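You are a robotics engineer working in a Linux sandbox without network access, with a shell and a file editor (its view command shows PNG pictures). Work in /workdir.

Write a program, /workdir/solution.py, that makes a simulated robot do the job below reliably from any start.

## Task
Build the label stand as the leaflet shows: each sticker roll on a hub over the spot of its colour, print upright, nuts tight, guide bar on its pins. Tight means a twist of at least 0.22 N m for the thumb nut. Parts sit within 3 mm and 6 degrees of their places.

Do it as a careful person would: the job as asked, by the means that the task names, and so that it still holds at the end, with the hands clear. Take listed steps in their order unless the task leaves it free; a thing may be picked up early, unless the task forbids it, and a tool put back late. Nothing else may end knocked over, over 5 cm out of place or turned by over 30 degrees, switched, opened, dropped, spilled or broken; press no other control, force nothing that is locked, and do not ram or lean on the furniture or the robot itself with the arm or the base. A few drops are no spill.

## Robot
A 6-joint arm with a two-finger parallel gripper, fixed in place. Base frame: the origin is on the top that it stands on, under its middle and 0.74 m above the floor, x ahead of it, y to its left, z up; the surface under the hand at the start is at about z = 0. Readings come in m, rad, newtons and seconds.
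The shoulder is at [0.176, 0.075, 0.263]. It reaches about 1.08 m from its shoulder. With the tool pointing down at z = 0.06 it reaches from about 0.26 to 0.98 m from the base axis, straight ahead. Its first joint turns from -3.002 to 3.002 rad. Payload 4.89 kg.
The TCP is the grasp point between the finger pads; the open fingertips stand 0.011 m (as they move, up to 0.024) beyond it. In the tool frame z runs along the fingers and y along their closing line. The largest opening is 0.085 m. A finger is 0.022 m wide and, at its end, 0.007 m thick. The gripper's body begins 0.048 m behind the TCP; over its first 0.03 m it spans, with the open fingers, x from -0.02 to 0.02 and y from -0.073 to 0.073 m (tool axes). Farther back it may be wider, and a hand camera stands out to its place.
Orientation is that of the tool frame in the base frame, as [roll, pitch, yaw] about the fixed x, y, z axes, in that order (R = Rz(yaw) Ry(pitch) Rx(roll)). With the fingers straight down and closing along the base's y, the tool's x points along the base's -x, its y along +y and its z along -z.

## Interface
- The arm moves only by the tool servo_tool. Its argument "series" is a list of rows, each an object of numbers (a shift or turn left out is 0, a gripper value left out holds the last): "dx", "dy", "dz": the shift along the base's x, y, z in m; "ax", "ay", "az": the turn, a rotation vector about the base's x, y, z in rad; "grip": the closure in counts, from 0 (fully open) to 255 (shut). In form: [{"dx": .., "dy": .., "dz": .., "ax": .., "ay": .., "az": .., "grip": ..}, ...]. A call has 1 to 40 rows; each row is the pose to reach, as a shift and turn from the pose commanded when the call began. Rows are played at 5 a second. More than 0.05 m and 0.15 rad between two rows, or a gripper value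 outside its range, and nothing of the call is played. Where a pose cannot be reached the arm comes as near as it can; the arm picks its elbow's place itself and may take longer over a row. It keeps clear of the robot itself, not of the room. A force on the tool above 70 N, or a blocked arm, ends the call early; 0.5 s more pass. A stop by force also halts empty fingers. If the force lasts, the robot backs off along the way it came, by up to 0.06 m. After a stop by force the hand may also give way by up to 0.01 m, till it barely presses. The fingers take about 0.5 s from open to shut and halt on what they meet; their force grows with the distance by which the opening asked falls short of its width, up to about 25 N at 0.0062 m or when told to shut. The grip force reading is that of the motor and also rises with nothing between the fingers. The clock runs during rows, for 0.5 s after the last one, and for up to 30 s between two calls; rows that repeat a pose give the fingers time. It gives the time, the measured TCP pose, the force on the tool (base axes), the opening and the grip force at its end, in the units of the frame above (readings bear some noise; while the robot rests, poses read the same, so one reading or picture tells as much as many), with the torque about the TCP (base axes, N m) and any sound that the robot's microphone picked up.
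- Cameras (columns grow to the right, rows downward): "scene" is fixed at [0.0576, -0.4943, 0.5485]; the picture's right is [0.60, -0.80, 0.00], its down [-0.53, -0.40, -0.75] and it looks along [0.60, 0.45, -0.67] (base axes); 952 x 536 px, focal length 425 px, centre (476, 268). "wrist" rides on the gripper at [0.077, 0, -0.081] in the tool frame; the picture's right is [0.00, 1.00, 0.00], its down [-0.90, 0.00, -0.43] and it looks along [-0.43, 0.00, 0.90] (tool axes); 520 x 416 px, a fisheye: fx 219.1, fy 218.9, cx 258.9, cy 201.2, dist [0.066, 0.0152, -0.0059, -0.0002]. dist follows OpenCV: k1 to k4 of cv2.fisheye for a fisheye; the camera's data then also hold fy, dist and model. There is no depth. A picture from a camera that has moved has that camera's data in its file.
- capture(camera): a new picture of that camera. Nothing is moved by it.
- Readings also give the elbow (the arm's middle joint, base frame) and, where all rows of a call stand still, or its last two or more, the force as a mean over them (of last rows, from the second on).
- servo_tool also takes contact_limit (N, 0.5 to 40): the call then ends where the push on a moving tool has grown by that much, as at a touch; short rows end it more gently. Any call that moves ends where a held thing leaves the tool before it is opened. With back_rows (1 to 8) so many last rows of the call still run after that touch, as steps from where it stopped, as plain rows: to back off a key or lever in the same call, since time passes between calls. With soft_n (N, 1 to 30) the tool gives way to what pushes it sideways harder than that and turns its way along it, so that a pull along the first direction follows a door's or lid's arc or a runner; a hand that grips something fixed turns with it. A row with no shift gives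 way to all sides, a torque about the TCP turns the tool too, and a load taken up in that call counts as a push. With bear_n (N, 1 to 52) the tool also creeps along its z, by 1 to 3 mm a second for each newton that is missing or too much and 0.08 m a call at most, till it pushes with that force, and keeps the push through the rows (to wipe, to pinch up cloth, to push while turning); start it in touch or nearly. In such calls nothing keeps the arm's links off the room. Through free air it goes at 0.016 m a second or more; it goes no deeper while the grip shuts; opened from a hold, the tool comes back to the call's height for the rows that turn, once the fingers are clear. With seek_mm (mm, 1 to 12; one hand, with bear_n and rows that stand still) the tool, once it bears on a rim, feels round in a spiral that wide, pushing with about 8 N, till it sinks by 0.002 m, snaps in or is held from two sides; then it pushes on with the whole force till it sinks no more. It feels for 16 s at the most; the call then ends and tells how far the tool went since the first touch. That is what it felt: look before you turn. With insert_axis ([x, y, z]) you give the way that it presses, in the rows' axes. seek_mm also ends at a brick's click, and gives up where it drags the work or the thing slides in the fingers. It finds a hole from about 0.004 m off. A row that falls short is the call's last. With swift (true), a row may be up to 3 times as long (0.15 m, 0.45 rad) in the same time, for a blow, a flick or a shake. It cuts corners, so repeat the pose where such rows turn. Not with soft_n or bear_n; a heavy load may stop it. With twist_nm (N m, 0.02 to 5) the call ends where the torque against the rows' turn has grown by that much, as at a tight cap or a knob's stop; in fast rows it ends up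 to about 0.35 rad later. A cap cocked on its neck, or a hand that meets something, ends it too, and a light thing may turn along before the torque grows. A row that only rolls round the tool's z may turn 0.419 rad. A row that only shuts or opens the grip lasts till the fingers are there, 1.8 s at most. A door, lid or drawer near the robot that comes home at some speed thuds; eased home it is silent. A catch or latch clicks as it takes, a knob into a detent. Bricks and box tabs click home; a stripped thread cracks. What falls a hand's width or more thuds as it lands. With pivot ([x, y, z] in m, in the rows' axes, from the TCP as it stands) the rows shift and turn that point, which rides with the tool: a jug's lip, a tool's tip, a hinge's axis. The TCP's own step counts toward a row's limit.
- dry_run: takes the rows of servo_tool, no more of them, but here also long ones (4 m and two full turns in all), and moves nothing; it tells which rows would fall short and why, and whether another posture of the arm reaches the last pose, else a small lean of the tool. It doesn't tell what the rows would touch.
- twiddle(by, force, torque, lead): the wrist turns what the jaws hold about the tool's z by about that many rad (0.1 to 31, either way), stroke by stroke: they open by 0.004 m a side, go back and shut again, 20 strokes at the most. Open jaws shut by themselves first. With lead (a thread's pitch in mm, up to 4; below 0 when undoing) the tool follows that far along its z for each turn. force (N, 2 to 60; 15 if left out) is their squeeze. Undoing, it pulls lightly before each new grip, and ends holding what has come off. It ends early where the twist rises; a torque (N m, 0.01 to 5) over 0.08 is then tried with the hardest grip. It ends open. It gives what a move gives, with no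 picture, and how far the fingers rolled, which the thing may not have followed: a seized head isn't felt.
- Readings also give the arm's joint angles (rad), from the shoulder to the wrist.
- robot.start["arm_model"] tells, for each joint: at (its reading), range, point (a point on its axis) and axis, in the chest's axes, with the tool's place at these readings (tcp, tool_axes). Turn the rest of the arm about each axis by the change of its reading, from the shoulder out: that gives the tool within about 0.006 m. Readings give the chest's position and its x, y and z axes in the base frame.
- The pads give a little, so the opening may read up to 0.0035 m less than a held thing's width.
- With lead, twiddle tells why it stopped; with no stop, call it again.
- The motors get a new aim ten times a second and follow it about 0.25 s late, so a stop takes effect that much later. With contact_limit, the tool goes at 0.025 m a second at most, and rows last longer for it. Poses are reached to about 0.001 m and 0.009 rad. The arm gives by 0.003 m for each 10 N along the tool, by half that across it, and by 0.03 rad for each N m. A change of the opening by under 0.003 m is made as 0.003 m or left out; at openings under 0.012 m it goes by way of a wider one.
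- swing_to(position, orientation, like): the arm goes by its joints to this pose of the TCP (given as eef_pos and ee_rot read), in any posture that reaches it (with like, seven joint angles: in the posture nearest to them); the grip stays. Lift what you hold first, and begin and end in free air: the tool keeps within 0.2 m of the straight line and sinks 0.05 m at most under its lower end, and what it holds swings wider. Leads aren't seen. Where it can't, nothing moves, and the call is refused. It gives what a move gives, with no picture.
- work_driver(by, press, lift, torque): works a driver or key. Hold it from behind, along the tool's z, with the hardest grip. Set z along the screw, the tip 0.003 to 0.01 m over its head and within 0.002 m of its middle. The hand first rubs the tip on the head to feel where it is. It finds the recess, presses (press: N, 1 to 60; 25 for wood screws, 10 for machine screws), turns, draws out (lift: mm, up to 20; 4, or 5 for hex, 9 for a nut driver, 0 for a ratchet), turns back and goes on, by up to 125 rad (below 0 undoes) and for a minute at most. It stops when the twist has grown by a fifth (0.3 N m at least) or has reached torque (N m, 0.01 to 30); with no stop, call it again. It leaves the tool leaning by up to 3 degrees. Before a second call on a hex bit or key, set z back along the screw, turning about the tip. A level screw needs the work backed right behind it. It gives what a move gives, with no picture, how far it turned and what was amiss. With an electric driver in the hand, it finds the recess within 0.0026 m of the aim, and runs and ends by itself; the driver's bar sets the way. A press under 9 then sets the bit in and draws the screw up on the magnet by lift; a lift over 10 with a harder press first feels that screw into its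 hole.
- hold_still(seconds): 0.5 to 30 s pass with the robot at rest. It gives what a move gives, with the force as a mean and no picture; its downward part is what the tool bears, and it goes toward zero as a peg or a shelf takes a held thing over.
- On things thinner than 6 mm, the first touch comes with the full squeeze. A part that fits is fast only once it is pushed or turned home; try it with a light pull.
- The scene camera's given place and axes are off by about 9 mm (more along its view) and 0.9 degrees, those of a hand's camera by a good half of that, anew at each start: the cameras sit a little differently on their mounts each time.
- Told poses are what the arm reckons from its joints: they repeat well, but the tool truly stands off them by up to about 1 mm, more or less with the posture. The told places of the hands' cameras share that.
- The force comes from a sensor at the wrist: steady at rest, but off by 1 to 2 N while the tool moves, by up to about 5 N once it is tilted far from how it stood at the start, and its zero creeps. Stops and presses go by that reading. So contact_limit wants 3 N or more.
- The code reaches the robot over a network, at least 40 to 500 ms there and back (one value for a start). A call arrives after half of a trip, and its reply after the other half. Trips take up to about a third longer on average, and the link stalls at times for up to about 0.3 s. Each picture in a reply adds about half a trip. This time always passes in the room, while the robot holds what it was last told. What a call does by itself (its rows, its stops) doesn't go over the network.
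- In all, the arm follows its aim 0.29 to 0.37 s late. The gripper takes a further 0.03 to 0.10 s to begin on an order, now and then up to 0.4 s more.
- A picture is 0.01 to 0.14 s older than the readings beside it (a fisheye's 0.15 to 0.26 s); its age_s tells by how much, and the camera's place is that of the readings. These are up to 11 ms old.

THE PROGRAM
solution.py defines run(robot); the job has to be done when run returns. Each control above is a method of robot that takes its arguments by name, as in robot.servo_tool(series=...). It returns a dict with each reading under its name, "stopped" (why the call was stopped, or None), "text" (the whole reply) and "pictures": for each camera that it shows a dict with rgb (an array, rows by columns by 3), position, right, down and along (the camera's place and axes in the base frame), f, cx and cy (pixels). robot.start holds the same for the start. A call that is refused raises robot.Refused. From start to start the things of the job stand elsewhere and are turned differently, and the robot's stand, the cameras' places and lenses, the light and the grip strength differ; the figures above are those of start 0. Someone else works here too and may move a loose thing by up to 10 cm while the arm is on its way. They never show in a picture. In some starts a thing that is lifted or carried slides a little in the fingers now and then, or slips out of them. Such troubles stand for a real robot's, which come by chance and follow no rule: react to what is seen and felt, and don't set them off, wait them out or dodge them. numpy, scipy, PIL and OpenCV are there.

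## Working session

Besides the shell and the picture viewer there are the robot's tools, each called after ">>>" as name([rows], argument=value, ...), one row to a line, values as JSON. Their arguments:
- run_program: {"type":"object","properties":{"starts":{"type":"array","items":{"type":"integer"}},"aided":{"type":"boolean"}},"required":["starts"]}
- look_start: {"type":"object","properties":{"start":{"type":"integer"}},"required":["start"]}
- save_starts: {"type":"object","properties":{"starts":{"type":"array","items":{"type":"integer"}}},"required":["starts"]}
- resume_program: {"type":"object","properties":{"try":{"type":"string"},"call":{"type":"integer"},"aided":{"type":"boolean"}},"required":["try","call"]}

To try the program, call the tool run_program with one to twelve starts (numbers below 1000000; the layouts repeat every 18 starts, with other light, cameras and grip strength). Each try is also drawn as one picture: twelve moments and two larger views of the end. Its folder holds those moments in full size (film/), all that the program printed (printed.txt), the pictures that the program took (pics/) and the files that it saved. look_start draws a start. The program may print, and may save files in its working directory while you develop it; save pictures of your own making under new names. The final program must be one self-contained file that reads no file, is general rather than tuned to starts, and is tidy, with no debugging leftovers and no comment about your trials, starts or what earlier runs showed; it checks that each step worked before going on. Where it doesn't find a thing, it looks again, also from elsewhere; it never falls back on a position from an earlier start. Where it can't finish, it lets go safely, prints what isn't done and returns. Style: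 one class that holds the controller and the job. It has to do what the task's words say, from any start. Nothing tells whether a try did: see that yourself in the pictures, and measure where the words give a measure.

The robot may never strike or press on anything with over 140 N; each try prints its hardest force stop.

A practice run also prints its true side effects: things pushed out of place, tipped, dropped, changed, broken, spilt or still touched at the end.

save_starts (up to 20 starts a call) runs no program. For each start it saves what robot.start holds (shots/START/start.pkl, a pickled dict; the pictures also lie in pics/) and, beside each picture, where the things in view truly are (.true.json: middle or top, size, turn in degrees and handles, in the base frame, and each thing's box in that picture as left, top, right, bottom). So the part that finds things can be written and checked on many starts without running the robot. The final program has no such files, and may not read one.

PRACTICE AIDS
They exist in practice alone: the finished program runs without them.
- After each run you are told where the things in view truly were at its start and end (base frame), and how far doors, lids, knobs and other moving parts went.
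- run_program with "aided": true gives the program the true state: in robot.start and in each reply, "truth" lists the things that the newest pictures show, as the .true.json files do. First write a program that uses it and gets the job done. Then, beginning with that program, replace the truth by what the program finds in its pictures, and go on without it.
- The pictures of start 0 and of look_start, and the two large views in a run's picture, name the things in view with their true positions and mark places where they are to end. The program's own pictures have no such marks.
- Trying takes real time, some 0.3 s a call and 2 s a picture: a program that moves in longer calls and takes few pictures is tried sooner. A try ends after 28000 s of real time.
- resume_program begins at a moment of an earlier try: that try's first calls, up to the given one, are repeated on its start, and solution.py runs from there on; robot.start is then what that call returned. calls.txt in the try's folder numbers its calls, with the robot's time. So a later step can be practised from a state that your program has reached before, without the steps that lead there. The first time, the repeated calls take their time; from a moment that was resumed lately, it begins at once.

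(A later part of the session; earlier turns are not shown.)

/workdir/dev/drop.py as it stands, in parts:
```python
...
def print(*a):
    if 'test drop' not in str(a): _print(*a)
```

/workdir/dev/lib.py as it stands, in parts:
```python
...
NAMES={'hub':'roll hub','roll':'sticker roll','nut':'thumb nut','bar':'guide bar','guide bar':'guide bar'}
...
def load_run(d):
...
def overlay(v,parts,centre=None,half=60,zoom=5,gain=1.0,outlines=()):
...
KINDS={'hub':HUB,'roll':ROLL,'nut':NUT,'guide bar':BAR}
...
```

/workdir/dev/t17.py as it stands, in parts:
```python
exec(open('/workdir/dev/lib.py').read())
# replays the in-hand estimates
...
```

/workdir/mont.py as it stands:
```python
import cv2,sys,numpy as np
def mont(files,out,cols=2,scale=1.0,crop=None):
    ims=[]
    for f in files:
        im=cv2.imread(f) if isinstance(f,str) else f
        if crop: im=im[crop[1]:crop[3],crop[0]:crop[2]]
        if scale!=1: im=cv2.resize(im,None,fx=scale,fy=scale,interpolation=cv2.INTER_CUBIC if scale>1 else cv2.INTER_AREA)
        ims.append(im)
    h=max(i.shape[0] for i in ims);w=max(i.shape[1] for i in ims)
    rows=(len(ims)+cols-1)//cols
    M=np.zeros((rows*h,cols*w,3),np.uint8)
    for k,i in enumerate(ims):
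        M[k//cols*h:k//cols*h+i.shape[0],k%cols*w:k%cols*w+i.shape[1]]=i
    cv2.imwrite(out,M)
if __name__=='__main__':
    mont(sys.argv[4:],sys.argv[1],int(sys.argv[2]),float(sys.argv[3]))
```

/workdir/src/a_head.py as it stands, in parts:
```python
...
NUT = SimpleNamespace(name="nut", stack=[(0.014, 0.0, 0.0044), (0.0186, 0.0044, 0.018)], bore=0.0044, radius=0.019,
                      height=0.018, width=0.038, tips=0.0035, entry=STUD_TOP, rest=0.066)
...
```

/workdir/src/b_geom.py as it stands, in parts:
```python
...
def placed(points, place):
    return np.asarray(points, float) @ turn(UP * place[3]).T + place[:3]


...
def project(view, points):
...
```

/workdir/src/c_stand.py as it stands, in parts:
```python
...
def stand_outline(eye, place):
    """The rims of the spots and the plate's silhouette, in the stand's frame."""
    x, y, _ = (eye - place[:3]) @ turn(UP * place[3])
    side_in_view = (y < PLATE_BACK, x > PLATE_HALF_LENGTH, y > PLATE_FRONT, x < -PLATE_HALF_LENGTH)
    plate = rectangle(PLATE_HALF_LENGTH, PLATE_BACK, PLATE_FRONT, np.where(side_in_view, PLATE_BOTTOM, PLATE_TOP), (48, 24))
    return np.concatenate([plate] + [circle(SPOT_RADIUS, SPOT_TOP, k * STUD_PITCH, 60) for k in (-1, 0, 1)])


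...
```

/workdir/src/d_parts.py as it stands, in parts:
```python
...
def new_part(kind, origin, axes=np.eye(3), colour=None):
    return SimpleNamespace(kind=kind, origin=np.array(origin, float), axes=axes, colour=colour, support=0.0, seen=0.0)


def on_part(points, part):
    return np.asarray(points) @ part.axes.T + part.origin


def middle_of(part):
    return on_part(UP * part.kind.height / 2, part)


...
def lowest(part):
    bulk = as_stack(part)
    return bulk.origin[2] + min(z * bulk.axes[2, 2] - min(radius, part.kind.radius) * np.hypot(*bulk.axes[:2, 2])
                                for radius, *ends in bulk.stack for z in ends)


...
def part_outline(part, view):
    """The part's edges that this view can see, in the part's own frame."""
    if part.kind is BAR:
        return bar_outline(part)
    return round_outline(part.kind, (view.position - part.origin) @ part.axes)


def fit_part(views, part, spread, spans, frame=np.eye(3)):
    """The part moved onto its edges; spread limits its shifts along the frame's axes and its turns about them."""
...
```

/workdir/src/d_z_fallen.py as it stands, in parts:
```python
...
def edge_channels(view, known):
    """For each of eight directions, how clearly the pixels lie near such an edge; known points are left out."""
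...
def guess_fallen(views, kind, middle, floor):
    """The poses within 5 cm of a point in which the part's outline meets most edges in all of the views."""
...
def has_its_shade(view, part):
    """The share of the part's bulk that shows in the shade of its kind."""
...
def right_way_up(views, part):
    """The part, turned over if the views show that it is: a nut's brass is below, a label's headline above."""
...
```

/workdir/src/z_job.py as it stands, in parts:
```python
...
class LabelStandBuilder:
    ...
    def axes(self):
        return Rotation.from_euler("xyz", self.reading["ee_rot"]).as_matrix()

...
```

>>> run_program(starts=[10,11,12,13,14,15,16,17,20,21,22,25], aided=true)

```text
start 10: the program ran to its end; ended at 1160 s after 373 calls; force stops 0; side effects: none; picture: runs/012_start10/film.png
truly, at the start (base frame, m): roll hub middle [0.606, 0.008, 0.023], turned 153.0 degrees; sticker roll middle [0.389, -0.163, 0.02], turned 5.0 degrees; roll hub middle [0.816, -0.09, 0.023], turned 77.0 degrees; sticker roll middle [0.322, -0.371, 0.02], turned 85.0 degrees; roll hub middle [0.764, -0.272, 0.023], turned -142.0 degrees; sticker roll middle [0.338, -0.063, 0.02], turned -150.0 degrees; guide bar middle [0.834, -0.289, 0.009], turned 91.0 degrees; thumb nut middle [0.65, -0.119, 0.009], turned 159.0 degrees; thumb nut middle [0.464, -0.097, 0.009], turned -139.0 degrees; thumb nut middle [0.597, -0.338, 0.009], turned 74.0 degrees; label stand base middle [0.58, -0.22, 0.037], turned -180.0 degrees; handheld scanner middle [0.245, -0.185, 0.011], turned -179.0 degrees; battery pack middle [0.235, -0.325, 0.011], turned 176.0 degrees; leaflet middle [0.58, -0.514, 0.133], turned -180.0 degrees; handheld scanner middle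 [0.16, -0.185, 0.011], turned -178.0 degrees; battery pack middle [0.15, -0.325, 0.011], turned 179.0 degrees
truly, at the end (base frame, m): roll hub middle [0.494, -0.231, 0.036], turned 150.0 degrees; sticker roll middle [0.664, -0.233, 0.037], turned 11.0 degrees; roll hub middle [0.664, -0.234, 0.036], turned 75.0 degrees; sticker roll middle [0.579, -0.233, 0.037], turned 58.0 degrees; roll hub middle [0.578, -0.232, 0.036], turned -143.0 degrees; sticker roll middle [0.494, -0.231, 0.037], turned -166.0 degrees; guide bar middle [0.579, -0.178, 0.036], turned -1.0 degrees; thumb nut middle [0.579, -0.232, 0.068], turned 146.0 degrees; thumb nut middle [0.494, -0.231, 0.068], turned -157.0 degrees; thumb nut middle [0.664, -0.234, 0.068], turned 59.0 degrees; label stand base middle [0.579, -0.218, 0.037], turned 179.0 degrees; leaflet middle [0.58, -0.514, 0.133], turned -180.0 degrees
Step for the hub: the hub slipped out of the fingers.
Step for the roll: the roll slipped out of the fingers.
The label stand is built.

start 11: the program ran to its end; ended at 1117 s after 351 calls; force stops 0; side effects: none; picture: runs/012_start11/film.png
truly, at the start (base frame, m): roll hub middle [0.492, -0.692, 0.023], turned -105.0 degrees; sticker roll middle [0.468, -0.472, 0.02], turned -102.0 degrees; roll hub middle [0.357, -0.887, 0.023], turned 133.0 degrees; sticker roll middle [0.08, -0.565, 0.02], turned -172.0 degrees; roll hub middle [0.535, -0.601, 0.023], turned 29.0 degrees; sticker roll middle [0.17, -0.453, 0.02], turned -50.0 degrees; guide bar middle [0.228, -0.745, 0.009], turned -36.0 degrees; thumb nut middle [0.435, -0.869, 0.009], turned 138.0 degrees; thumb nut middle [0.271, -0.363, 0.009], turned 7.0 degrees; thumb nut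 middle [0.182, -0.346, 0.009], turned 156.0 degrees; battery pack middle [-0.028, -0.431, 0.011], turned 131.0 degrees; handheld scanner middle [0.078, -0.339, 0.011], turned 136.0 degrees; label stand base middle [0.29, -0.601, 0.037], turned 135.0 degrees; battery pack middle [-0.088, -0.371, 0.011], turned 134.0 degrees; handheld scanner middle [0.018, -0.279, 0.011], turned 137.0 degrees; leaflet middle [0.068, -0.8, 0.133], turned 134.0 degrees
truly, at the end (base frame, m): roll hub middle [0.28, -0.609, 0.036], turned -101.0 degrees; sticker roll middle [0.339, -0.669, 0.037], turned -132.0 degrees; roll hub middle [0.34, -0.67, 0.036], turned 163.0 degrees; sticker roll middle [0.28, -0.608, 0.037], turned 157.0 degrees; roll hub middle [0.22, -0.549, 0.036], turned 28.0 degrees; sticker roll middle [0.221, -0.548, 0.037], turned -18.0 degrees; guide bar middle [0.319, -0.571, 0.036], turned 135.0 degrees; thumb nut middle [0.34, -0.67, 0.068], turned 130.0 degrees; thumb nut middle [0.28, -0.609, 0.068], turned -16.0 degrees; thumb nut middle [0.221, -0.549, 0.068], turned 145.0 degrees; label stand base middle [0.29, -0.599, 0.037], turned 135.0 degrees; leaflet middle [0.068, -0.8, 0.133], turned 134.0 degrees
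Step for the roll: the roll slipped out of the fingers.
The label stand is built.

start 12: the program ran to its end; ended at 1893 s after 600 calls; force stops 0; side effects: none; picture: runs/012_start12/film.png
truly, at the start (base frame, m): roll hub middle [0.836, -0.101, 0.023], turned -92.0 degrees; sticker roll middle [0.717, -0.075, 0.02], turned 72.0 degrees; roll hub middle [0.925, -0.129, 0.023], turned -55.0 degrees; sticker roll middle [0.527, -0.382, 0.02], turned -89.0 degrees; roll hub middle [1.031, -0.214, 0.023], turned -84.0 degrees; sticker roll middle [0.625, -0.383, 0.02], turned 117.0 degrees; guide bar middle [0.82, -0.395, 0.009], turned 176.0 degrees; thumb nut middle [0.707, -0.148, 0.009], turned -94.0 degrees; thumb nut middle [0.541, -0.304, 0.009], turned 28.0 degrees; thumb nut middle [0.515, -0.118, 0.009], turned 163.0 degrees; handheld scanner middle [0.445, -0.235, 0.011], turned -179.0 degrees; handheld scanner middle [0.36, -0.235, 0.011], turned -178.0 degrees; battery pack middle [0.435, -0.375, 0.011], turned 176.0 degrees; battery pack middle [0.35, -0.375, 0.011], turned 179.0 degrees
truly, at the end (base frame, m): roll hub middle [0.695, -0.283, 0.036], turned -90.0 degrees; sticker roll middle [0.864, -0.284, 0.037], turned 116.0 degrees; roll hub middle [0.779, -0.282, 0.036], turned -55.0 degrees; sticker roll middle [0.78, -0.283, 0.037], turned -104.0 degrees; roll hub middle [0.864, -0.283, 0.036], turned -175.0 degrees; sticker roll middle [0.695, -0.283, 0.037], turned 149.0 degrees; guide bar middle [0.779, -0.229, 0.036], turned 180.0 degrees; thumb nut middle [0.779, -0.283, 0.068], turned -109.0 degrees; thumb nut middle [0.694, -0.282, 0.068], turned 17.0 degrees; thumb nut middle [0.864, -0.283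, 0.068], turned -35.0 degrees; label stand base middle [0.779, -0.269, 0.037], turned 180.0 degrees; leaflet middle [0.739, -0.556, 0.133], turned 178.0 degrees
Step for the nut: the nut slipped out of the fingers.
While setting a part down, the nut slipped out of the fingers.
Step for the nut: no loose nut is to be seen.
The label stand is built.

start 13: the program ran to its end; ended at 961 s after 310 calls; force stops 0; side effects: none; picture: runs/012_start13/film.png
truly, at the start (base frame, m): roll hub middle [0.885, -0.309, 0.023], turned 18.0 degrees; sticker roll middle [0.714, -0.143, 0.02], turned -118.0 degrees; roll hub middle [0.812, -0.074, 0.023], turned -5.0 degrees; sticker roll middle [0.422, -0.193, 0.02], turned 88.0 degrees; roll hub middle [0.999, -0.207, 0.023], turned -36.0 degrees; sticker roll middle [0.493, -0.476, 0.02], turned -159.0 degrees; guide bar middle [0.644, -0.381, 0.009], turned -10.0 degrees; thumb nut middle [0.584, -0.125, 0.009], turned -172.0 degrees; thumb nut middle [0.824, -0.385, 0.009], turned 101.0 degrees; thumb nut middle [0.863, -0.186, 0.009], turned -16.0 degrees; handheld scanner middle [0.345, -0.235, 0.011], turned -179.0 degrees; label stand base middle [0.68, -0.27, 0.037], turned -180.0 degrees; handheld scanner middle [0.26, -0.235, 0.011], turned -178.0 degrees; battery pack middle [0.335, -0.375, 0.011], turned 176.0 degrees
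truly, at the end (base frame, m): roll hub middle [0.679, -0.282, 0.036], turned 18.0 degrees; sticker roll middle [0.763, -0.283, 0.037], turned -149.0 degrees; roll hub middle [0.594, -0.282, 0.036], turned -6.0 degrees; sticker roll middle [0.679, -0.282, 0.037], turned 102.0 degrees; roll hub middle [0.764, -0.283, 0.036], turned -67.0 degrees; sticker roll middle [0.594, -0.282, 0.037], turned -160.0 degrees; guide bar middle [0.679, -0.228, 0.036], turned 0.0 degrees; thumb nut middle [0.594, -0.281, 0.068], turned 172.0 degrees; thumb nut middle [0.764, -0.283, 0.068], turned 90.0 degrees; thumb nut middle [0.679, -0.282, 0.068], turned -41.0 degrees; label stand base middle [0.679, -0.268, 0.037], turned 180.0 degrees; leaflet middle [0.77, -0.563, 0.133], turned 178.0 degrees
The label stand is built.

start 14: the program ran to its end; ended at 1104 s after 399 calls; force stops 0; side effects: none; picture: runs/012_start14/film.png
truly, at the start (base frame, m): roll hub middle [0.784, -0.221, 0.023], turned -91.0 degrees; sticker roll middle [0.312, -0.123, 0.02], turned -167.0 degrees; roll hub middle [0.638, -0.045, 0.023], turned 45.0 degrees; sticker roll middle [0.263, -0.326, 0.02], turned 55.0 degrees; roll hub middle [0.81, -0.331, 0.023], turned 49.0 degrees; sticker roll middle [0.392, 0.021, 0.02], turned -173.0 degrees; guide bar middle [0.539, -0.344, 0.009], turned 21.0 degrees; thumb nut middle [0.556, -0.078, 0.009], turned 67.0 degrees; thumb nut middle [0.388, -0.069, 0.009], turned 151.0 degrees; thumb nut middle [0.272, -0.201, 0.009], turned 133.0 degrees; label stand base middle [0.53, -0.22, 0.037], turned -180.0 degrees
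truly, at the end (base frame, m): roll hub middle [0.444, -0.231, 0.036], turned -91.0 degrees; sticker roll middle [0.614, -0.233, 0.037], turned -166.0 degrees; roll hub middle [0.614, -0.233, 0.036], turned 42.0 degrees; sticker roll middle [0.53, -0.232, 0.037], turned -21.0 degrees; roll hub middle [0.529, -0.232, 0.036], turned 44.0 degrees; sticker roll middle [0.445, -0.231, 0.037], turned 172.0 degrees; guide bar middle [0.53, -0.178, 0.036], turned -1.0 degrees; thumb nut middle [0.614, -0.233, 0.068], turned 53.0 degrees; thumb nut middle [0.529, -0.232, 0.068], turned 139.0 degrees; thumb nut middle [0.444, -0.231, 0.068], turned 118.0 degrees; label stand base middle [0.529, -0.218, 0.037], turned 179.0 degrees; leaflet middle [0.533, -0.518, 0.133], turned 179.0 degrees
The label stand is built.

start 15: the program ran to its end; ended at 1086 s after 351 calls; force stops 0; side effects: none; picture: runs/012_start15/film.png
truly, at the start (base frame, m): roll hub middle [0.875, -0.245, 0.023], turned 71.0 degrees; sticker roll middle [0.57, -0.119, 0.02], turned -15.0 degrees; roll hub middle [0.77, -0.114, 0.023], turned -54.0 degrees; sticker roll middle [0.488, -0.381, 0.02], turned -45.0 degrees; roll hub middle [0.978, -0.312, 0.023], turned 83.0 degrees; sticker roll middle [0.473, -0.113, 0.02], turned -21.0 degrees; guide bar middle [0.672, -0.399, 0.009], turned 166.0 degrees; thumb nut middle [0.997, -0.205, 0.009], turned 80.0 degrees; thumb nut middle [0.65, -0.15, 0.009], turned -47.0 degrees; thumb nut middle [0.494, -0.272, 0.009], turned 49.0 degrees; label stand base middle [0.68, -0.27, 0.037], turned -180.0 degrees; handheld scanner middle [0.345, -0.235, 0.011], turned -179.0 degrees; handheld scanner middle [0.26, -0.235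, 0.011], turned -178.0 degrees; battery pack middle [0.335, -0.375, 0.011], turned 176.0 degrees
truly, at the end (base frame, m): roll hub middle [0.679, -0.282, 0.036], turned 70.0 degrees; sticker roll middle [0.764, -0.283, 0.037], turned -61.0 degrees; roll hub middle [0.594, -0.281, 0.036], turned -55.0 degrees; sticker roll middle [0.679, -0.282, 0.037], turned -106.0 degrees; roll hub middle [0.763, -0.283, 0.036], turned 52.0 degrees; sticker roll middle [0.594, -0.281, 0.037], turned -21.0 degrees; guide bar middle [0.679, -0.228, 0.036], turned 179.0 degrees; thumb nut middle [0.764, -0.283, 0.068], turned 59.0 degrees; thumb nut middle [0.594, -0.281, 0.068], turned -79.0 degrees; thumb nut middle [0.679, -0.282, 0.068], turned 24.0 degrees; label stand base middle [0.679, -0.268, 0.037], turned 179.0 degrees; leaflet middle [0.672, -0.565, 0.133], turned -178.0 degrees
Step for the guide bar: the guide bar slipped out of the fingers.
The label stand is built.

start 16: the program ran to its end; ended at 1017 s after 318 calls; force stops 0; side effects: none; picture: runs/012_start16/film.png
truly, at the start (base frame, m): roll hub middle [0.777, -0.101, 0.023], turned -174.0 degrees; sticker roll middle [0.454, -0.316, 0.02], turned -100.0 degrees; roll hub middle [0.905, -0.153, 0.023], turned -47.0 degrees; sticker roll middle [0.362, -0.366, 0.02], turned -3.0 degrees; roll hub middle [0.859, -0.29, 0.023], turned 120.0 degrees; sticker roll middle [0.45, -0.098, 0.02], turned -100.0 degrees; guide bar middle [0.651, -0.307, 0.009], turned 178.0 degrees; thumb nut middle [0.658, -0.041, 0.009], turned 81.0 degrees; thumb nut middle [0.372, -0.136, 0.009], turned 65.0 degrees; thumb nut middle [0.699, -0.103, 0.009], turned 159.0 degrees; battery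 pack middle [0.285, -0.325, 0.011], turned 176.0 degrees; battery pack middle [0.2, -0.325, 0.011], turned 179.0 degrees; handheld scanner middle [0.295, -0.185, 0.011], turned -179.0 degrees; leaflet middle [0.65, -0.519, 0.133], turned -179.0 degrees; handheld scanner middle [0.21, -0.185, 0.011], turned -178.0 degrees; label stand base middle [0.63, -0.22, 0.037], turned -180.0 degrees
truly, at the end (base frame, m): roll hub middle [0.544, -0.231, 0.036], turned 21.0 degrees; sticker roll middle [0.714, -0.233, 0.037], turned -130.0 degrees; roll hub middle [0.714, -0.233, 0.036], turned -47.0 degrees; sticker roll middle [0.628, -0.233, 0.037], turned -8.0 degrees; roll hub middle [0.629, -0.233, 0.036], turned 117.0 degrees; sticker roll middle [0.545, -0.232, 0.037], turned -71.0 degrees; guide bar middle [0.629, -0.179, 0.036], turned 179.0 degrees; thumb nut middle [0.629, -0.233, 0.068], turned 61.0 degrees; thumb nut middle [0.544, -0.232, 0.068], turned 48.0 degrees; thumb nut middle [0.714, -0.233, 0.068], turned 141.0 degrees; label stand base middle [0.629, -0.219, 0.037], turned 179.0 degrees; leaflet middle [0.65, -0.519, 0.133], turned -179.0 degrees
The label stand is built.

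start 17: the program ran to its end; ended at 969 s after 316 calls; force stops 0; side effects: none; picture: runs/012_start17/film.png
truly, at the start (base frame, m): roll hub middle [0.851, -0.172, 0.023], turned 74.0 degrees; sticker roll middle [0.377, -0.27, 0.02], turned 164.0 degrees; roll hub middle [0.743, 0.019, 0.023], turned -70.0 degrees; sticker roll middle [0.417, -0.166, 0.02], turned 28.0 degrees; roll hub middle [0.884, -0.299, 0.023], turned -50.0 degrees; sticker roll middle [0.549, -0.088, 0.02], turned 9.0 degrees; guide bar middle [0.561, -0.372, 0.009], turned 179.0 degrees; thumb nut middle [0.736, -0.323, 0.009], turned -50.0 degrees; thumb nut middle [0.698, -0.092, 0.009], turned 79.0 degrees; thumb nut middle [0.558, 0.019, 0.009], turned -180.0 degrees; battery pack middle [0.285, -0.325, 0.011], turned 176.0 degrees; battery pack middle [0.2, -0.325, 0.011], turned 179.0 degrees; leaflet middle [-0.05, -0.514, 0.133], turned -180.0 degrees; handheld scanner middle [0.295, -0.185, 0.011], turned -179.0 degrees; handheld scanner middle [0.21, -0.185, 0.011], turned -178.0 degrees
truly, at the end (base frame, m): roll hub middle [0.629, -0.232, 0.036], turned 74.0 degrees; sticker roll middle [0.713, -0.233, 0.037], turned 164.0 degrees; roll hub middle [0.544, -0.232, 0.036], turned -66.0 degrees; sticker roll middle [0.628, -0.233, 0.037], turned 57.0 degrees; roll hub middle [0.714, -0.233, 0.036], turned -51.0 degrees; sticker roll middle [0.543, -0.232, 0.037], turned -37.0 degrees; guide bar middle [0.629, -0.178, 0.036], turned 180.0 degrees; thumb nut middle [0.714, -0.233, 0.068], turned -66.0 degrees; thumb nut middle [0.629, -0.233, 0.068], turned 57.0 degrees; thumb nut middle [0.544, -0.232, 0.068], turned 162.0 degrees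; label stand base middle [0.629, -0.219, 0.037], turned 180.0 degrees; leaflet middle [0.63, -0.514, 0.133], turned -180.0 degrees
The label stand is built.

start 20: the program ran to its end; ended at 1042 s after 315 calls; force stops 0; side effects: none; picture: runs/012_start20/film.png
truly, at the start (base frame, m): roll hub middle [0.961, -0.183, 0.023], turned -17.0 degrees; sticker roll middle [0.633, -0.163, 0.02], turned 178.0 degrees; roll hub middle [0.92, -0.42, 0.023], turned -21.0 degrees; sticker roll middle [0.432, -0.29, 0.02], turned 88.0 degrees; roll hub middle [0.83, -0.185, 0.023], turned 157.0 degrees; sticker roll middle [0.505, -0.136, 0.02], turned -7.0 degrees; guide bar middle [0.734, -0.363, 0.009], turned -2.0 degrees; thumb nut middle [0.518, -0.01, 0.009], turned 58.0 degrees; thumb nut middle [0.662, -0.038, 0.009], turned -32.0 degrees; thumb nut middle [0.748, -0.177, 0.009], turned -105.0 degrees
truly, at the end (base frame, m): roll hub middle [0.629, -0.282, 0.036], turned -18.0 degrees; sticker roll middle [0.715, -0.283, 0.037], turned 119.0 degrees; roll hub middle [0.714, -0.283, 0.036], turned -22.0 degrees; sticker roll middle [0.629, -0.283, 0.037], turned 86.0 degrees; roll hub middle [0.544, -0.282, 0.036], turned 157.0 degrees; sticker roll middle [0.543, -0.282, 0.037], turned -8.0 degrees; guide bar middle [0.629, -0.229, 0.036], turned 0.0 degrees; thumb nut middle [0.544, -0.282, 0.068], turned 48.0 degrees; thumb nut middle [0.629, -0.282, 0.068], turned -37.0 degrees; thumb nut middle [0.714, -0.283, 0.068], turned -128.0 degrees; label stand base middle [0.629, -0.268, 0.037], turned 179.0 degrees; leaflet middle [0.602, -0.537, 0.133], turned 171.0 degrees
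The label stand is built.

start 21: the program ran to its end; ended at 1010 s after 328 calls; force stops 0; side effects: none; picture: runs/012_start21/film.png
truly, at the start (base frame, m): roll hub middle [0.76, -0.148, 0.023], turned 37.0 degrees; sticker roll middle [0.586, -0.077, 0.02], turned 15.0 degrees; roll hub middle [0.963, -0.347, 0.023], turned -25.0 degrees; sticker roll middle [0.376, -0.359, 0.02], turned 88.0 degrees; roll hub middle [0.793, -0.03, 0.023], turned -29.0 degrees; sticker roll middle [0.5, -0.12, 0.02], turned 11.0 degrees; guide bar middle [0.675, -0.395, 0.009], turned -18.0 degrees; thumb nut middle [0.888, -0.218, 0.009], turned 24.0 degrees; thumb nut middle [0.709, -0.041, 0.009], turned 91.0 degrees; thumb nut middle [0.403, -0.119, 0.009], turned 111.0 degrees
truly, at the end (base frame, m): roll hub middle [0.544, -0.282, 0.036], turned 37.0 degrees; sticker roll middle [0.714, -0.282, 0.037], turned 15.0 degrees; roll hub middle [0.629, -0.282, 0.036], turned -55.0 degrees; sticker roll middle [0.629, -0.283, 0.037], turned 178.0 degrees; roll hub middle [0.715, -0.283, 0.036], turned -30.0 degrees; sticker roll middle [0.545, -0.282, 0.037], turned -94.0 degrees; guide bar middle [0.63, -0.229, 0.036], turned 0.0 degrees; thumb nut middle [0.714, -0.283, 0.068], turned 3.0 degrees; thumb nut middle [0.629, -0.282, 0.068], turned 71.0 degrees; thumb nut middle [0.544, -0.282, 0.068], turned 113.0 degrees; label stand base middle [0.629, -0.268, 0.037], turned 180.0 degrees; leaflet middle [0.583, -0.559, 0.133], turned -180.0 degrees
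The label stand is built.

start 22: the program ran to its end; ended at 1021 s after 335 calls; force stops 0; side effects: none; picture: runs/012_start22/film.png
truly, at the start (base frame, m): roll hub middle [0.872, -0.179, 0.023], turned 159.0 degrees; sticker roll middle [0.697, -0.121, 0.02], turned 129.0 degrees; roll hub middle [0.958, -0.087, 0.023], turned 85.0 degrees; sticker roll middle [0.442, -0.429, 0.02], turned 64.0 degrees; roll hub middle [0.984, -0.278, 0.023], turned -90.0 degrees; sticker roll middle [0.484, -0.182, 0.02], turned -178.0 degrees; guide bar middle [0.68, -0.376, 0.009], turned 170.0 degrees; thumb nut middle [0.837, -0.033, 0.009], turned 156.0 degrees; thumb nut middle [0.561, 0.034, 0.009], turned -20.0 degrees; thumb nut middle [0.608, -0.107, 0.009], turned -155.0 degrees; handheld scanner middle [0.345, -0.235, 0.011], turned -179.0 degrees; handheld scanner middle [0.26, -0.235, 0.011], turned -178.0 degrees; battery pack middle [0.335, -0.375, 0.011], turned 176.0 degrees; battery pack middle [0.25, -0.375, 0.011], turned 179.0 degrees; label stand base middle [0.68, -0.27, 0.037], turned -180.0 degrees
truly, at the end (base frame, m): roll hub middle [0.594, -0.281, 0.036], turned 158.0 degrees; sticker roll middle [0.763, -0.283, 0.037], turned -173.0 degrees; roll hub middle [0.679, -0.282, 0.036], turned 84.0 degrees; sticker roll middle [0.679, -0.282, 0.037], turned 35.0 degrees; roll hub middle [0.764, -0.283, 0.036], turned -120.0 degrees; sticker roll middle [0.594, -0.281, 0.037], turned -179.0 degrees; guide bar middle [0.68, -0.228, 0.036], turned 179.0 degrees; thumb nut middle [0.764, -0.283, 0.068], turned 152.0 degrees; thumb nut middle [0.594, -0.281, 0.068], turned -38.0 degrees; thumb nut middle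 [0.679, -0.282, 0.068], turned -179.0 degrees; label stand base middle [0.679, -0.268, 0.037], turned 179.0 degrees; leaflet middle [0.715, -0.558, 0.133], turned -178.0 degrees
The label stand is built.

start 25: the program ran to its end; ended at 1032 s after 335 calls; force stops 0; side effects: none; picture: runs/012_start25/film.png
truly, at the start (base frame, m): roll hub middle [0.726, -0.353, 0.023], turned 129.0 degrees; sticker roll middle [0.285, -0.136, 0.02], turned 166.0 degrees; roll hub middle [0.866, -0.262, 0.023], turned 97.0 degrees; sticker roll middle [0.294, -0.267, 0.02], turned -173.0 degrees; roll hub middle [0.713, -0.165, 0.023], turned 99.0 degrees; sticker roll middle [0.386, -0.024, 0.02], turned -11.0 degrees; guide bar middle [0.548, -0.351, 0.009], turned 161.0 degrees; thumb nut middle [0.792, -0.258, 0.009], turned 8.0 degrees; thumb nut middle [0.559, -0.039, 0.009], turned -76.0 degrees; thumb nut middle [0.414, -0.096, 0.009], turned -103.0 degrees; label stand base middle [0.53, -0.22, 0.037], turned -180.0 degrees; leaflet middle [0.548, -0.516, 0.133], turned 180.0 degrees; battery pack middle [0.185, -0.325, 0.011], turned 176.0 degrees; handheld scanner middle [0.195, -0.185, 0.011], turned -179.0 degrees
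truly, at the end (base frame, m): roll hub middle [0.529, -0.232, 0.036], turned 128.0 degrees; sticker roll middle [0.613, -0.232, 0.037], turned 166.0 degrees; roll hub middle [0.613, -0.232, 0.036], turned 96.0 degrees; sticker roll middle [0.529, -0.232, 0.037], turned -157.0 degrees; roll hub middle [0.444, -0.231, 0.036], turned 97.0 degrees; sticker roll middle [0.444, -0.232, 0.037], turned -11.0 degrees; guide bar middle [0.529, -0.178, 0.036], turned 179.0 degrees; thumb nut middle [0.614, -0.232, 0.068], turned -6.0 degrees; thumb nut middle [0.529, -0.232, 0.068], turned -91.0 degrees; thumb nut middle [0.444, -0.231, 0.068], turned -126.0 degrees; label stand base middle [0.529, -0.218, 0.037], turned 180.0 degrees; leaflet middle [0.548, -0.516, 0.133], turned 180.0 degrees
Step for the roll: the roll slipped out of the fingers.
The label stand is built.
```

```bash
cd /workdir && n=$(grep -n "!! fit" runs/012_start12/log.txt | head -1 | cut -d: -f1); sed -n "$((n-12)),\$p" runs/012_start12/log.txt | grep -v "^  #" | cut -c1-230 | head -90
```

```text
> grip nut  o[ 514.8 -118.7   -0.2] z[0. 0. 1.] s0.99
!! fit the nut slipped out of the fingers
> fit nut 0
= follow_stand True [ 780.28 -284.81   -0.18] -0.15
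= height_on_stand None 
> retrieve nut None
> look_from_three_sides [ 0.524  -0.1212  0.1202]
= search [nut  o[547.8 -52.1  18.1] z[ 0.004  0.001 -1.   ] s0.83, [, , ]]  TRUE [(' nut', [0.548, -0.052, 0.009], 180)]
> hover_over nut  o[547.8 -52.1  18.1] z[ 0.004  0.001 -1.   ] s0.83
> grip nut  o[547.7 -52.2  18.2] z[ 0.008  0.008 -1.   ] s0.88
> set_down
> carry_over [ 0.8238 -0.1207 -0.0002]
!! carry_over the nut slipped out of the fingers
!! set_down the nut slipped out of the fingers
> look_from_three_sides [ 0.5901 -0.0493  0.1501]
= search [nut  o[560.  -44.5  18.1] z[-0.004 -0.002 -1.   ] s0.84, [, , ]]  TRUE [(' nut', [0.56, -0.044, 0.009], 180)]
> hover_over nut  o[560.  -44.5  18.1] z[-0.004 -0.002 -1.   ] s0.84
> grip nut  o[560.  -44.5  17.7] z[ 0.001  0.003 -1.   ] s0.86
> set_down
> carry_over [ 0.8238 -0.1207 -0.0002]
> look_from_three_sides [ 0.8335 -0.1031  0.0314]
> look_from_three_sides [ 0.5807 -0.1343 -0.0002]
> look_from_three_sides [ 0.5801 -0.3643 -0.0002]
> look_from_three_sides [ 0.9801 -0.3653 -0.0002]
> look_from_three_sides [ 0.9807 -0.1353 -0.0002]
> look_from_three_sides [ 0.8184 -0.1197  0.017 ]
> look_from_three_sides [ 1.1205 -0.1857 -0.0002]
> look_from_three_sides [ 1.08   -0.4056 -0.0002]
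> look_from_three_sides [ 0.78   -0.3848 -0.0002]
> look_from_three_sides [ 0.48   -0.404  -0.0002]
> look_from_three_sides [ 0.5309 -0.0342 -0.0002]
> look_from_three_sides [ 0.831  -0.0049 -0.0002]
> look_from_three_sides [ 0.8187 -0.1194  0.018 ]
= search [None, []]  TRUE [(' nut', [0.707, -0.148, 0.009], 0), (' nut', [0.819, -0.119, 0.019], 90)]
> fetch nut None
> hover_over nut  o[ 541.2 -304.9   -0.2] z[0. 0. 1.] s0.99
> grip nut  o[ 541.5 -304.7   -0.2] z[0. 0. 1.] s0.80
= measure_held None nut  o[ 1.4  0.1 27.1] z[-0.154 -0.    -0.988] s0.00 tilt0.5 TRUE d[ 0.  -0.2  0.2] tilt0
> carry_over [ 0.6953 -0.2846  0.0658]
> line_up [-0.085  0.     0.066]
= measure_held None nut  o[ 1.4  0.1 27.1] z[-0.154 -0.    -0.988] s0.00 tilt0.5 TRUE d[-0.2 -0.9 -0.2] tilt0
= follow_stand True [ 779.89 -284.62   -0.18] -0.15
= measure_held None nut  o[ 1.4  0.1 27.1] z[-0.154 -0.    -0.988] s0.00 tilt0.5 TRUE d[-0.2 -0.9 -0.1] tilt0
= follow_stand True [ 779.83 -284.68   -0.18] -0.15
> slide_on [-0.085  0.     0.066]
= follow_stand True [ 780.48 -284.67   -0.18] -0.09
= height_on_stand 0.007288023046307393 
> tighten [ 0.6955 -0.2845  0.0661]
= follow_stand True [ 779.85 -283.86   -0.18] -0.54
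= height_on_stand -0.000455337996750009 
> fit nut 1
> fetch nut None
> hover_over nut  o[ 706.6 -148.1   -0.2] z[0. 0. 1.] s0.89
> grip nut  o[ 706.3 -148.2   -0.2] z[0. 0. 1.] s0.89
= measure_held None nut  o[ 0.2 -0.1 26.8] z[ 0.001  0.    -1.   ] s0.00 tilt0.3 TRUE d[ 0.2 -0.9 -0.6] tilt0
> carry_over [ 0.7799 -0.2839  0.0658]
> line_up [0.    0.    0.066]
= measure_held None nut  o[ 0.2 -0.1 26.8] z[ 0.001  0.    -1.   ] s0.00 tilt0.3 TRUE d[-0.1 -0.7 -0.1] tilt0
= follow_stand True [ 779.33 -283.71   -0.18] -0.54
= measure_held None nut  o[ 0.2 -0.1 26.8] z[ 0.001  0.    -1.   ] s0.00 tilt0.3 TRUE d[-0.1 -0.  -0.6] tilt0
= follow_stand True [ 779.51 -283.64   -0.18] -0.54
> slide_on [0.    0.    0.066]
= follow_stand True [ 779.54 -283.61   -0.18] -0.51
= height_on_stand 0.007496164690472568 
> tighten [ 0.7795 -0.2836  0.0663]
= follow_stand True [ 779.15 -283.41   -0.18] -0.52
= height_on_stand 0.0004951012534351318 
> fit nut 2
> fetch nut None
> survey False
= follow_stand True [ 778.91 -283.69   -0.18] -0.53
= take_stock None 
    guide bar  o[ 820.5 -395.3   -0.2] z[0. 0. 1.] s0.94
> survey True
= follow_stand True [ 778.64 -284.14   -0.18] -0.48
= take_stock None 
    guide bar  o[ 820.3 -395.8   -0.2] z[0. 0. 1.] s0.98
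!! fetch no loose nut is to be seen
!! fit no loose nut is to be seen
> fit nut 2
= follow_stand True [ 779.13 -283.4    -0.18] -0.53
= height_on_stand None 
> retrieve nut None
> look_from_three_sides [ 0.7793 -0.2835  0.0931]
> look_from_three_sides [ 0.8185 -0.1193  0.019 ]
> look_from_three_sides [ 0.5805 -0.1316 -0.0002]
> look_from_three_sides [ 0.5784 -0.3616 -0.0002]
> look_from_three_sides [ 0.9784 -0.3652 -0.0002]
> look_from_three_sides [ 0.9805 -0.1353 -0.0002]
> look_from_three_sides [ 1.12   -0.1865 -0.0002]
```

View /workdir/runs/012_start12/film.png

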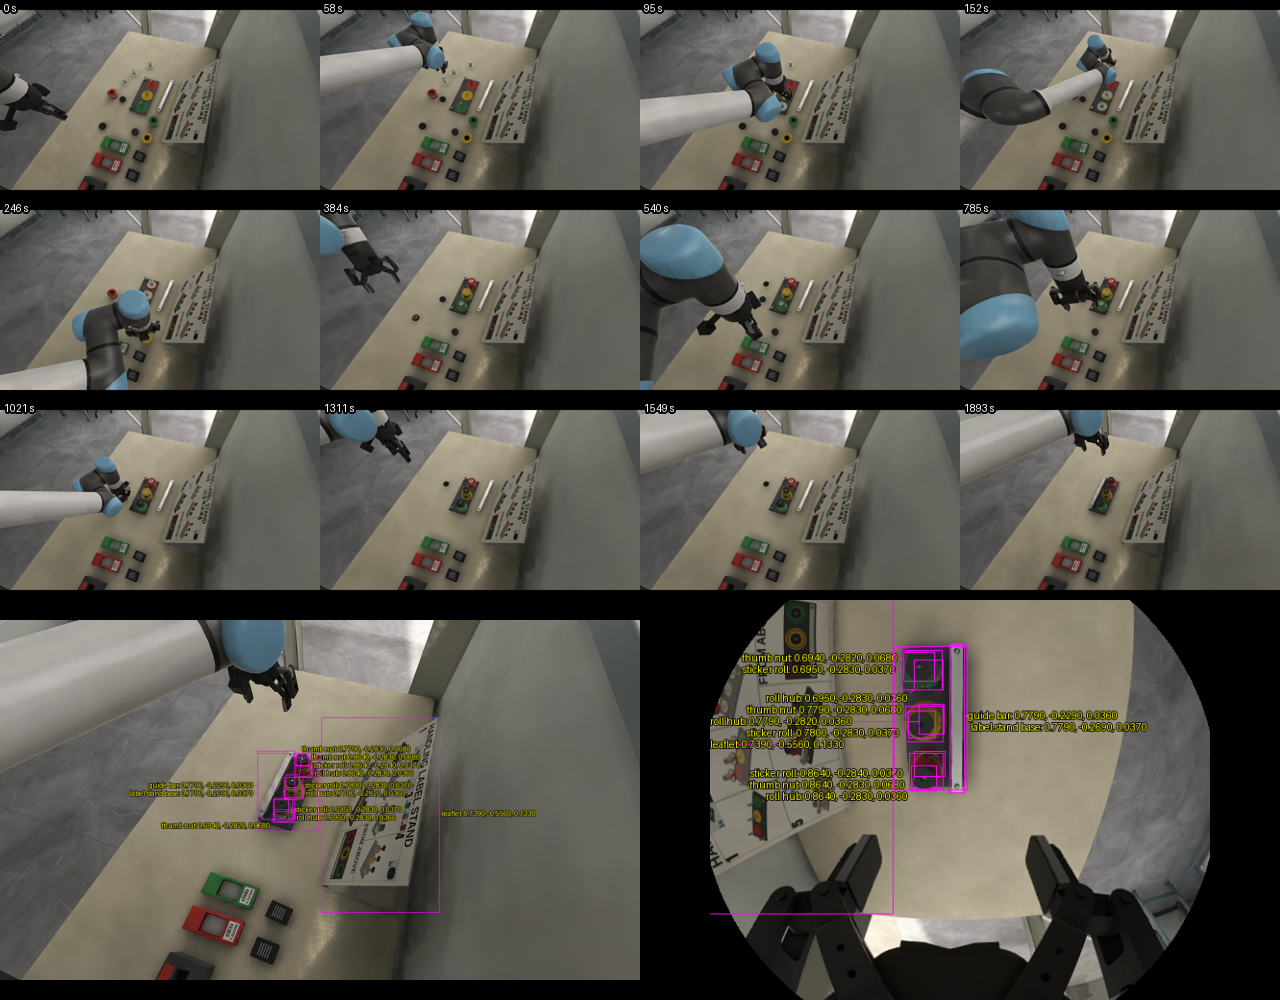

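```bash
cd /workdir && cat > dev/t20.py <<'E'
exec(open('/workdir/dev/lib.py').read())
def triples(run):
    L=open(f'/workdir/runs/{run}/log.txt').read().split('\n');R=[];kind=None
    for i,l in enumerate(L):
        if l.startswith('> retrieve'):
            w=l[11:].rsplit(' ',1);kind,col=KINDS[w[0]],(None if w[1]=='None' else w[1])
        if l.startswith('> look_from_three'):
            pt=np.array([float(x) for x in re.findall(r'-?\d+\.\d*',l)]);pics=[]
            for m in l[i+1:i+14]:
                if not m.startswith('  #'): break
                if 'capture' in m: pics.append(int(m.split('pic')[1]))
            if len(pics)==3: R.append((kind,col,pt,pics))
    return R
def prep(V,pics):
    views=[V[k] for k in pics]
    for v in views:
        K=[(new_part(KINDS[n],o,a,c),loose) for n,o,a,c,loose in v.p['known']];place=v.p['place']
        v.blockers=[p for p,l in K if not l]
        known=[on_part(part_outline(p,v),p) for p,l in K]+[placed(stand_outline(v.position,place),place)]
        v.channels=edge_channels(v,np.concatenate(known)[:,0])
    return views
if __name__=='__main__':
  ims=[]
  for run in sys.argv[1:]:
    D,V=load_run(run)
    for kind,col,pt,pics in triples(run):
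        T={tuple(t['centre']):t for k in pics for t in V[k].p['truth'] if t['name']==NAMES[kind.name] and t['tilt']>5 and np.abs(t['centre']-pt)[:2].max()<0.15}
        if not T or kind is not NUT or len(ims)>=30: continue
        t=list(T.values())[0];views=prep(V,pics);c=np.array(t['centre']);mid=pt[:2]+np.round((c-pt)[:2]/0.1)*0.1
        G=guess_fallen(views,kind,mid,0.0);spread=[0.005]*3+[0.15]*3;R=[]
        for g in G:
            g.colour=col;s0=np.mean([has_its_shade(v,g) for v in views])
            p=fit_part(views,right_way_up(views,fit_part(views,g,spread,(6,4,2))),spread,(3,2,1.5))
            R.append((p.support,p.seen,s0,np.mean([has_its_shade(v,p) for v in views]),np.linalg.norm(middle_of(p)-c)*1000,np.degrees(np.arccos(p.axes[2,2])),lowest(p)*1000,p))
        R.sort(key=lambda r:-r[0]);print(run,pics,c,t['tilt'],*[np.round(r[:-1],2) for r in R[:2]])
        for v in views: ims.append(overlay(v,[R[0][-1]],project(v,c),25,5,1.5))
  mont(ims,'/workdir/view/a.png',6,1.0)
E
python3 dev/t20.py 012_start12 011_start7
```

```text
Traceback (most recent call last):
  File "/workdir/dev/t20.py", line 37, in <module>
    mont(ims,'/workdir/view/a.png',6,1.0)
    ~~~~^^^^^^^^^^^^^^^^^^^^^^^^^^^^^^^^^
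  File "/workdir/mont.py", line 9, in mont
    h=max(i.shape[0] for i in ims);w=max(i.shape[1] for i in ims)
ValueError: max() iterable argument is empty
```

View /workdir/view/a.png

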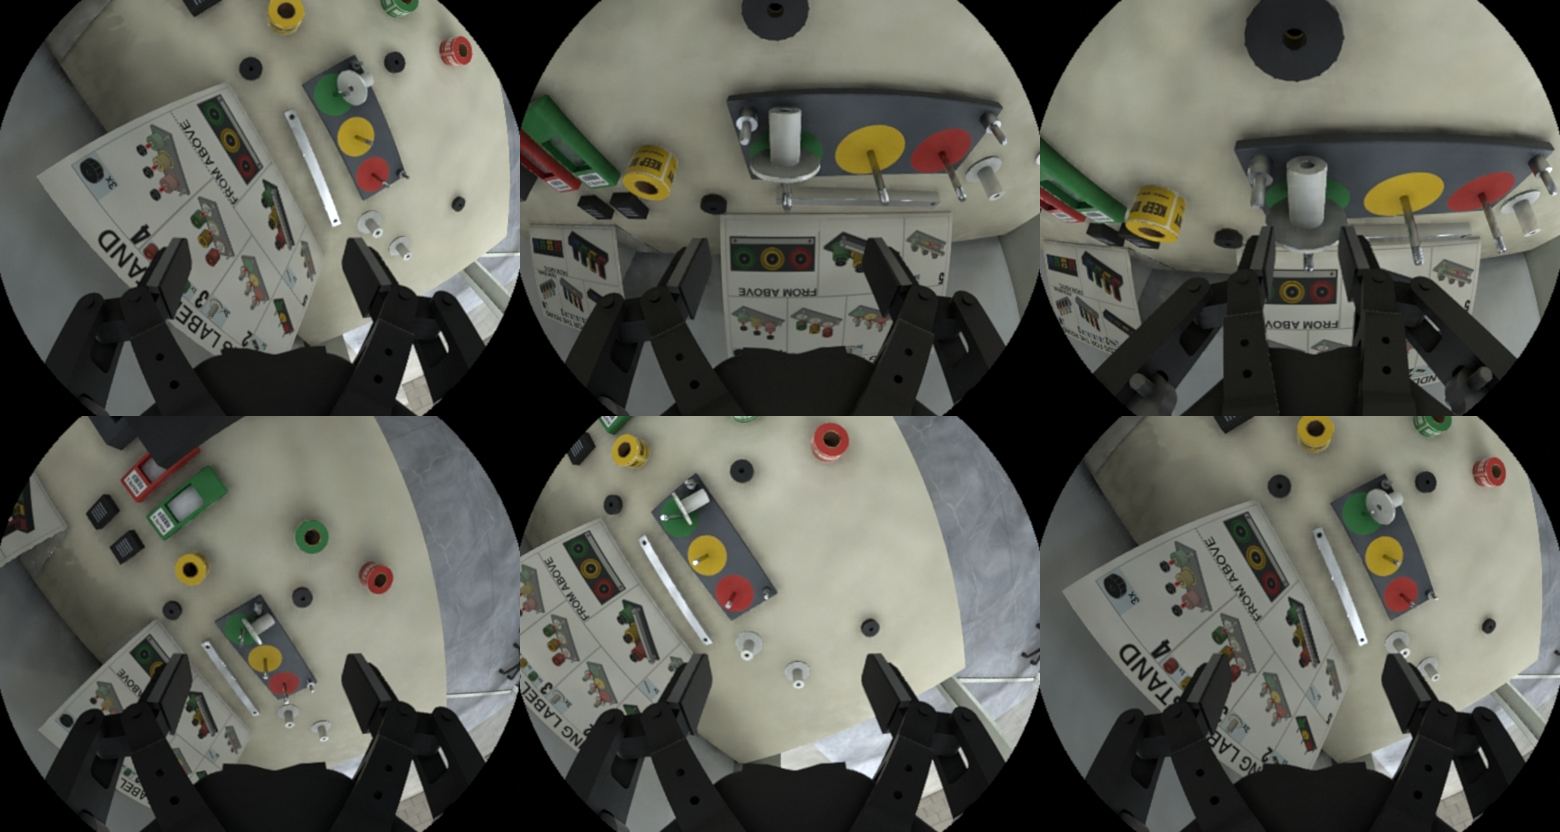

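```bash
cd /workdir && python3 - <<'E'
__name__='x'
exec(open('dev/t20.py').read())
R=triples('012_start12');print(len(R),R[:1])
L=open(f'/workdir/runs/012_start12/log.txt').read().split('\n')
i=[k for k,l in enumerate(L) if l.startswith('> look_from_three')][2]
print('\n'.join(l[:150] for l in L[i:i+10]))
D,V=load_run('012_start12');print([t for t in V[R[2][3][0]].p['truth'] if 'nut' in t['name']] if R else '')
E
```

```text
0 []
> look_from_three_sides [ 0.8335 -0.1031  0.0314]
  #245 t478.5 servo  [ 813.7 -101.   310.1] [61.9 60.2  0.1] F [0.4, -0.8, -0.8] op 0.0848  
  #246 t483.2 servo  [721.  -89.6 310.4] [-7.8 -0.1 -0.2] F [-0.3, -0.4, -0.6] op 0.0848  
  #247 capture pic68
  #248 t486.0 servo  [912.4  19.5 309.9] [-7.8  0.  -0.2] F [-1.6, 0.2, 0.7] op 0.0848  
  #249 capture pic69
  #250 t489.2 servo  [ 877.2 -244.9  310.2] [-7.8 -0.1 -0.2] F [-0.6, 0.1, 0.4] op 0.0848  
  #251 capture pic70
> look_from_three_sides [ 0.5807 -0.1343 -0.0002]
  #252 t512.7 servo  [ 470.8 -106.9  309.9] [-14.3  -0.1  -0.2] F [-0.7, -1.3, -0.4] op 0.0848  
```

```bash
cd /workdir && head -15 dev/t20.py; python3 - <<'E'
L=open(f'/workdir/runs/012_start12/log.txt').read().split('\n')
for i,l in enumerate(L):
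    if l.startswith('> look_from_three'):
        pics=[]
        for m in L[i+1:i+14]:
            if not m.startswith('  #'): break
            if 'capture' in m: pics.append(int(m.split('pic')[1]))
        print(pics,end='')
E
```

```text
exec(open('/workdir/dev/lib.py').read())
def triples(run):
    L=open(f'/workdir/runs/{run}/log.txt').read().split('\n');R=[];kind=None
    for i,l in enumerate(L):
        if l.startswith('> retrieve'):
            w=l[11:].rsplit(' ',1);kind,col=KINDS[w[0]],(None if w[1]=='None' else w[1])
        if l.startswith('> look_from_three'):
            pt=np.array([float(x) for x in re.findall(r'-?\d+\.\d*',l)]);pics=[]
            for m in l[i+1:i+14]:
                if not m.startswith('  #'): break
                if 'capture' in m: pics.append(int(m.split('pic')[1]))
            if len(pics)==3: R.append((kind,col,pt,pics))
    return R
def prep(V,pics):
    views=[V[k] for k in pics]
[56, 57, 58][62, 63, 64][68, 69, 70][71, 72, 73][74, 75, 76][77, 78, 79][80, 81, 82][83, 84, 85][86, 87, 88][89, 90, 91][92, 93, 94][95, 96, 97][98, 99, 100][101, 102, 103][104, 105, 106][134, 135, 136][137, 138, 139][140, 141, 142][143, 144, 145][146, 147, 148][149, 150, 151][152, 153, 154][155, 156, 157][158, 159, 160][161, 162, 163][164, 165, 166][167, 168, 169][170, 171, 172][176, 177, 178]
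```

```bash
cd /workdir && python3 - <<'E'
__name__='x'
exec(open('dev/t20.py').read())
import inspect,dis
print(triples, triples.__code__.co_firstlineno, triples.__code__.co_consts)
print(len(triples('012_start12')))
E
```

```text
<function triples at 0x7f2a77797740> 2 (None, '/workdir/runs/', '/log.txt', '\n', '> retrieve', 11, ' ', 1, 0, 'None', '> look_from_three', '-?\\d+\\.\\d*', 14, '  #', 'capture', 'pic', 3)
0
```

```bash
cd /workdir && python3 - <<'E'
__name__='x'
s=open('dev/t20.py').read().replace("if len(pics)==3:","print(i,pics,len(R),end=';')\n            if len(pics)==3:").replace("    return R","    print(len(L));return R")
exec(s)
print(len(triples('012_start12')))
E
ls -la runs/012_start12 | head -20
```

```text
300 [] 0;330 [] 0;362 [] 0;370 [] 0;377 [] 0;384 [] 0;391 [] 0;398 [] 0;405 [] 0;412 [] 0;419 [] 0;426 [] 0;433 [] 0;440 [] 0;447 [] 0;603 [] 0;611 [] 0;618 [] 0;625 [] 0;632 [] 0;639 [] 0;646 [] 0;653 [] 0;660 [] 0;667 [] 0;674 [] 0;681 [] 0;688 [] 0;717 [] 0;832
0
total 128632
drwxr-xr-x  4 agent agent      4096 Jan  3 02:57 .
drwxr-xr-x 52 agent agent      4096 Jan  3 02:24 ..
-rw-r--r--  1 agent agent     13270 Jan  1  1970 calls.txt
-rw-r--r--  1 agent agent 130269815 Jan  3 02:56 data.pkl
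drwxr-xr-x  2 agent agent      4096 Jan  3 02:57 film
-rw-r--r--  1 agent agent   1254604 Jan  1  1970 film.png
-rw-r--r--  1 agent agent     58216 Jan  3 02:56 log.txt
drwxr-xr-x  2 agent agent     20480 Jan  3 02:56 pics
-rw-r--r--  1 agent agent       189 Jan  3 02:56 printed.txt
-rw-r--r--  1 agent agent     73670 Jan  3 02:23 solution.py
```

```bash
cd /workdir && python3 --version && python3 - <<'E' 2>&1 | head -20
__name__='x'
s=open('dev/t20.py').read().replace("                if not m.s","                print(repr(m[:30]),pics)\n                if not m.s")
exec(s)
print(len(triples('012_start12')))
E
sed -n 9,12p dev/t20.py | cat -A | cut -c1-100
```

```text
Python 3.13.15
0
            for m in l[i+1:i+14]:$
                if not m.startswith('  #'): break$
                if 'capture' in m: pics.append(int(m.split('pic')[1]))$
            if len(pics)==3: R.append((kind,col,pt,pics))$
```

```bash
cd /workdir && sed -i 's/for m in l\[/for m in L[/' dev/t20.py && python3 dev/t20.py 012_start12 011_start7
```

```text
012_start12 [56, 57, 58] [ 0.548 -0.052  0.009] 180 [  0.87   1.     1.     1.     0.23 179.52  -0.09] [  0.87   1.     1.     1.     0.25 179.63  -0.03]
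012_start12 [62, 63, 64] [ 0.56  -0.044  0.009] 180 [  0.84   1.     1.     1.     0.53 179.43  -0.07] [  0.84   1.     1.     1.     0.51 179.76   0.05]
012_start12 [68, 69, 70] [ 0.819 -0.119  0.019] 90 [ 0.53  1.    0.59  1.    1.28 92.62 -0.9 ] [ 0.52  1.    1.    1.    1.18 92.6  -0.76]
012_start12 [83, 84, 85] [ 0.819 -0.119  0.019] 90 [ 0.55  1.    0.99  1.    0.98 92.01  0.04] [ 0.53  1.    1.    1.    1.06 93.02 -0.26]
012_start12 [101, 102, 103] [ 0.819 -0.119  0.019] 90 [ 0.61  1.    0.99  1.    0.99 90.43 -0.54] [ 0.61  1.    0.96  1.    1.09 90.33 -0.62]
012_start12 [104, 105, 106] [ 0.819 -0.119  0.019] 90 [ 0.54  1.    0.67  1.    1.26 93.85 -0.4 ] [ 0.54  1.    0.99  1.    1.18 93.03 -0.2 ]
012_start12 [137, 138, 139] [ 0.819 -0.119  0.019] 90 [ 0.56  1.    1.    1.    0.87 92.03  0.14] [ 0.55  1.    0.99  1.    0.89 92.17  0.14]
012_start12 [167, 168, 169] [ 0.819 -0.119  0.019] 90 [ 0.57  1.    0.99  0.99  0.84 90.07 -0.23] [ 0.55  1.    0.99  1.    0.83 90.06 -0.22]
012_start12 [170, 171, 172] [ 0.819 -0.119  0.019] 90 [ 0.56  1.    0.99  1.    1.07 91.91 -0.37] [ 0.55  1.    0.99  1.    1.08 92.09 -0.37]
011_start7 [124, 125, 126] [ 0.522 -0.184  0.032] 90 [  0.44   0.85   0.95   1.    27.58 101.53 -12.92] [ 0.44  0.84  1.    1.    1.77 95.98 12.34]
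```

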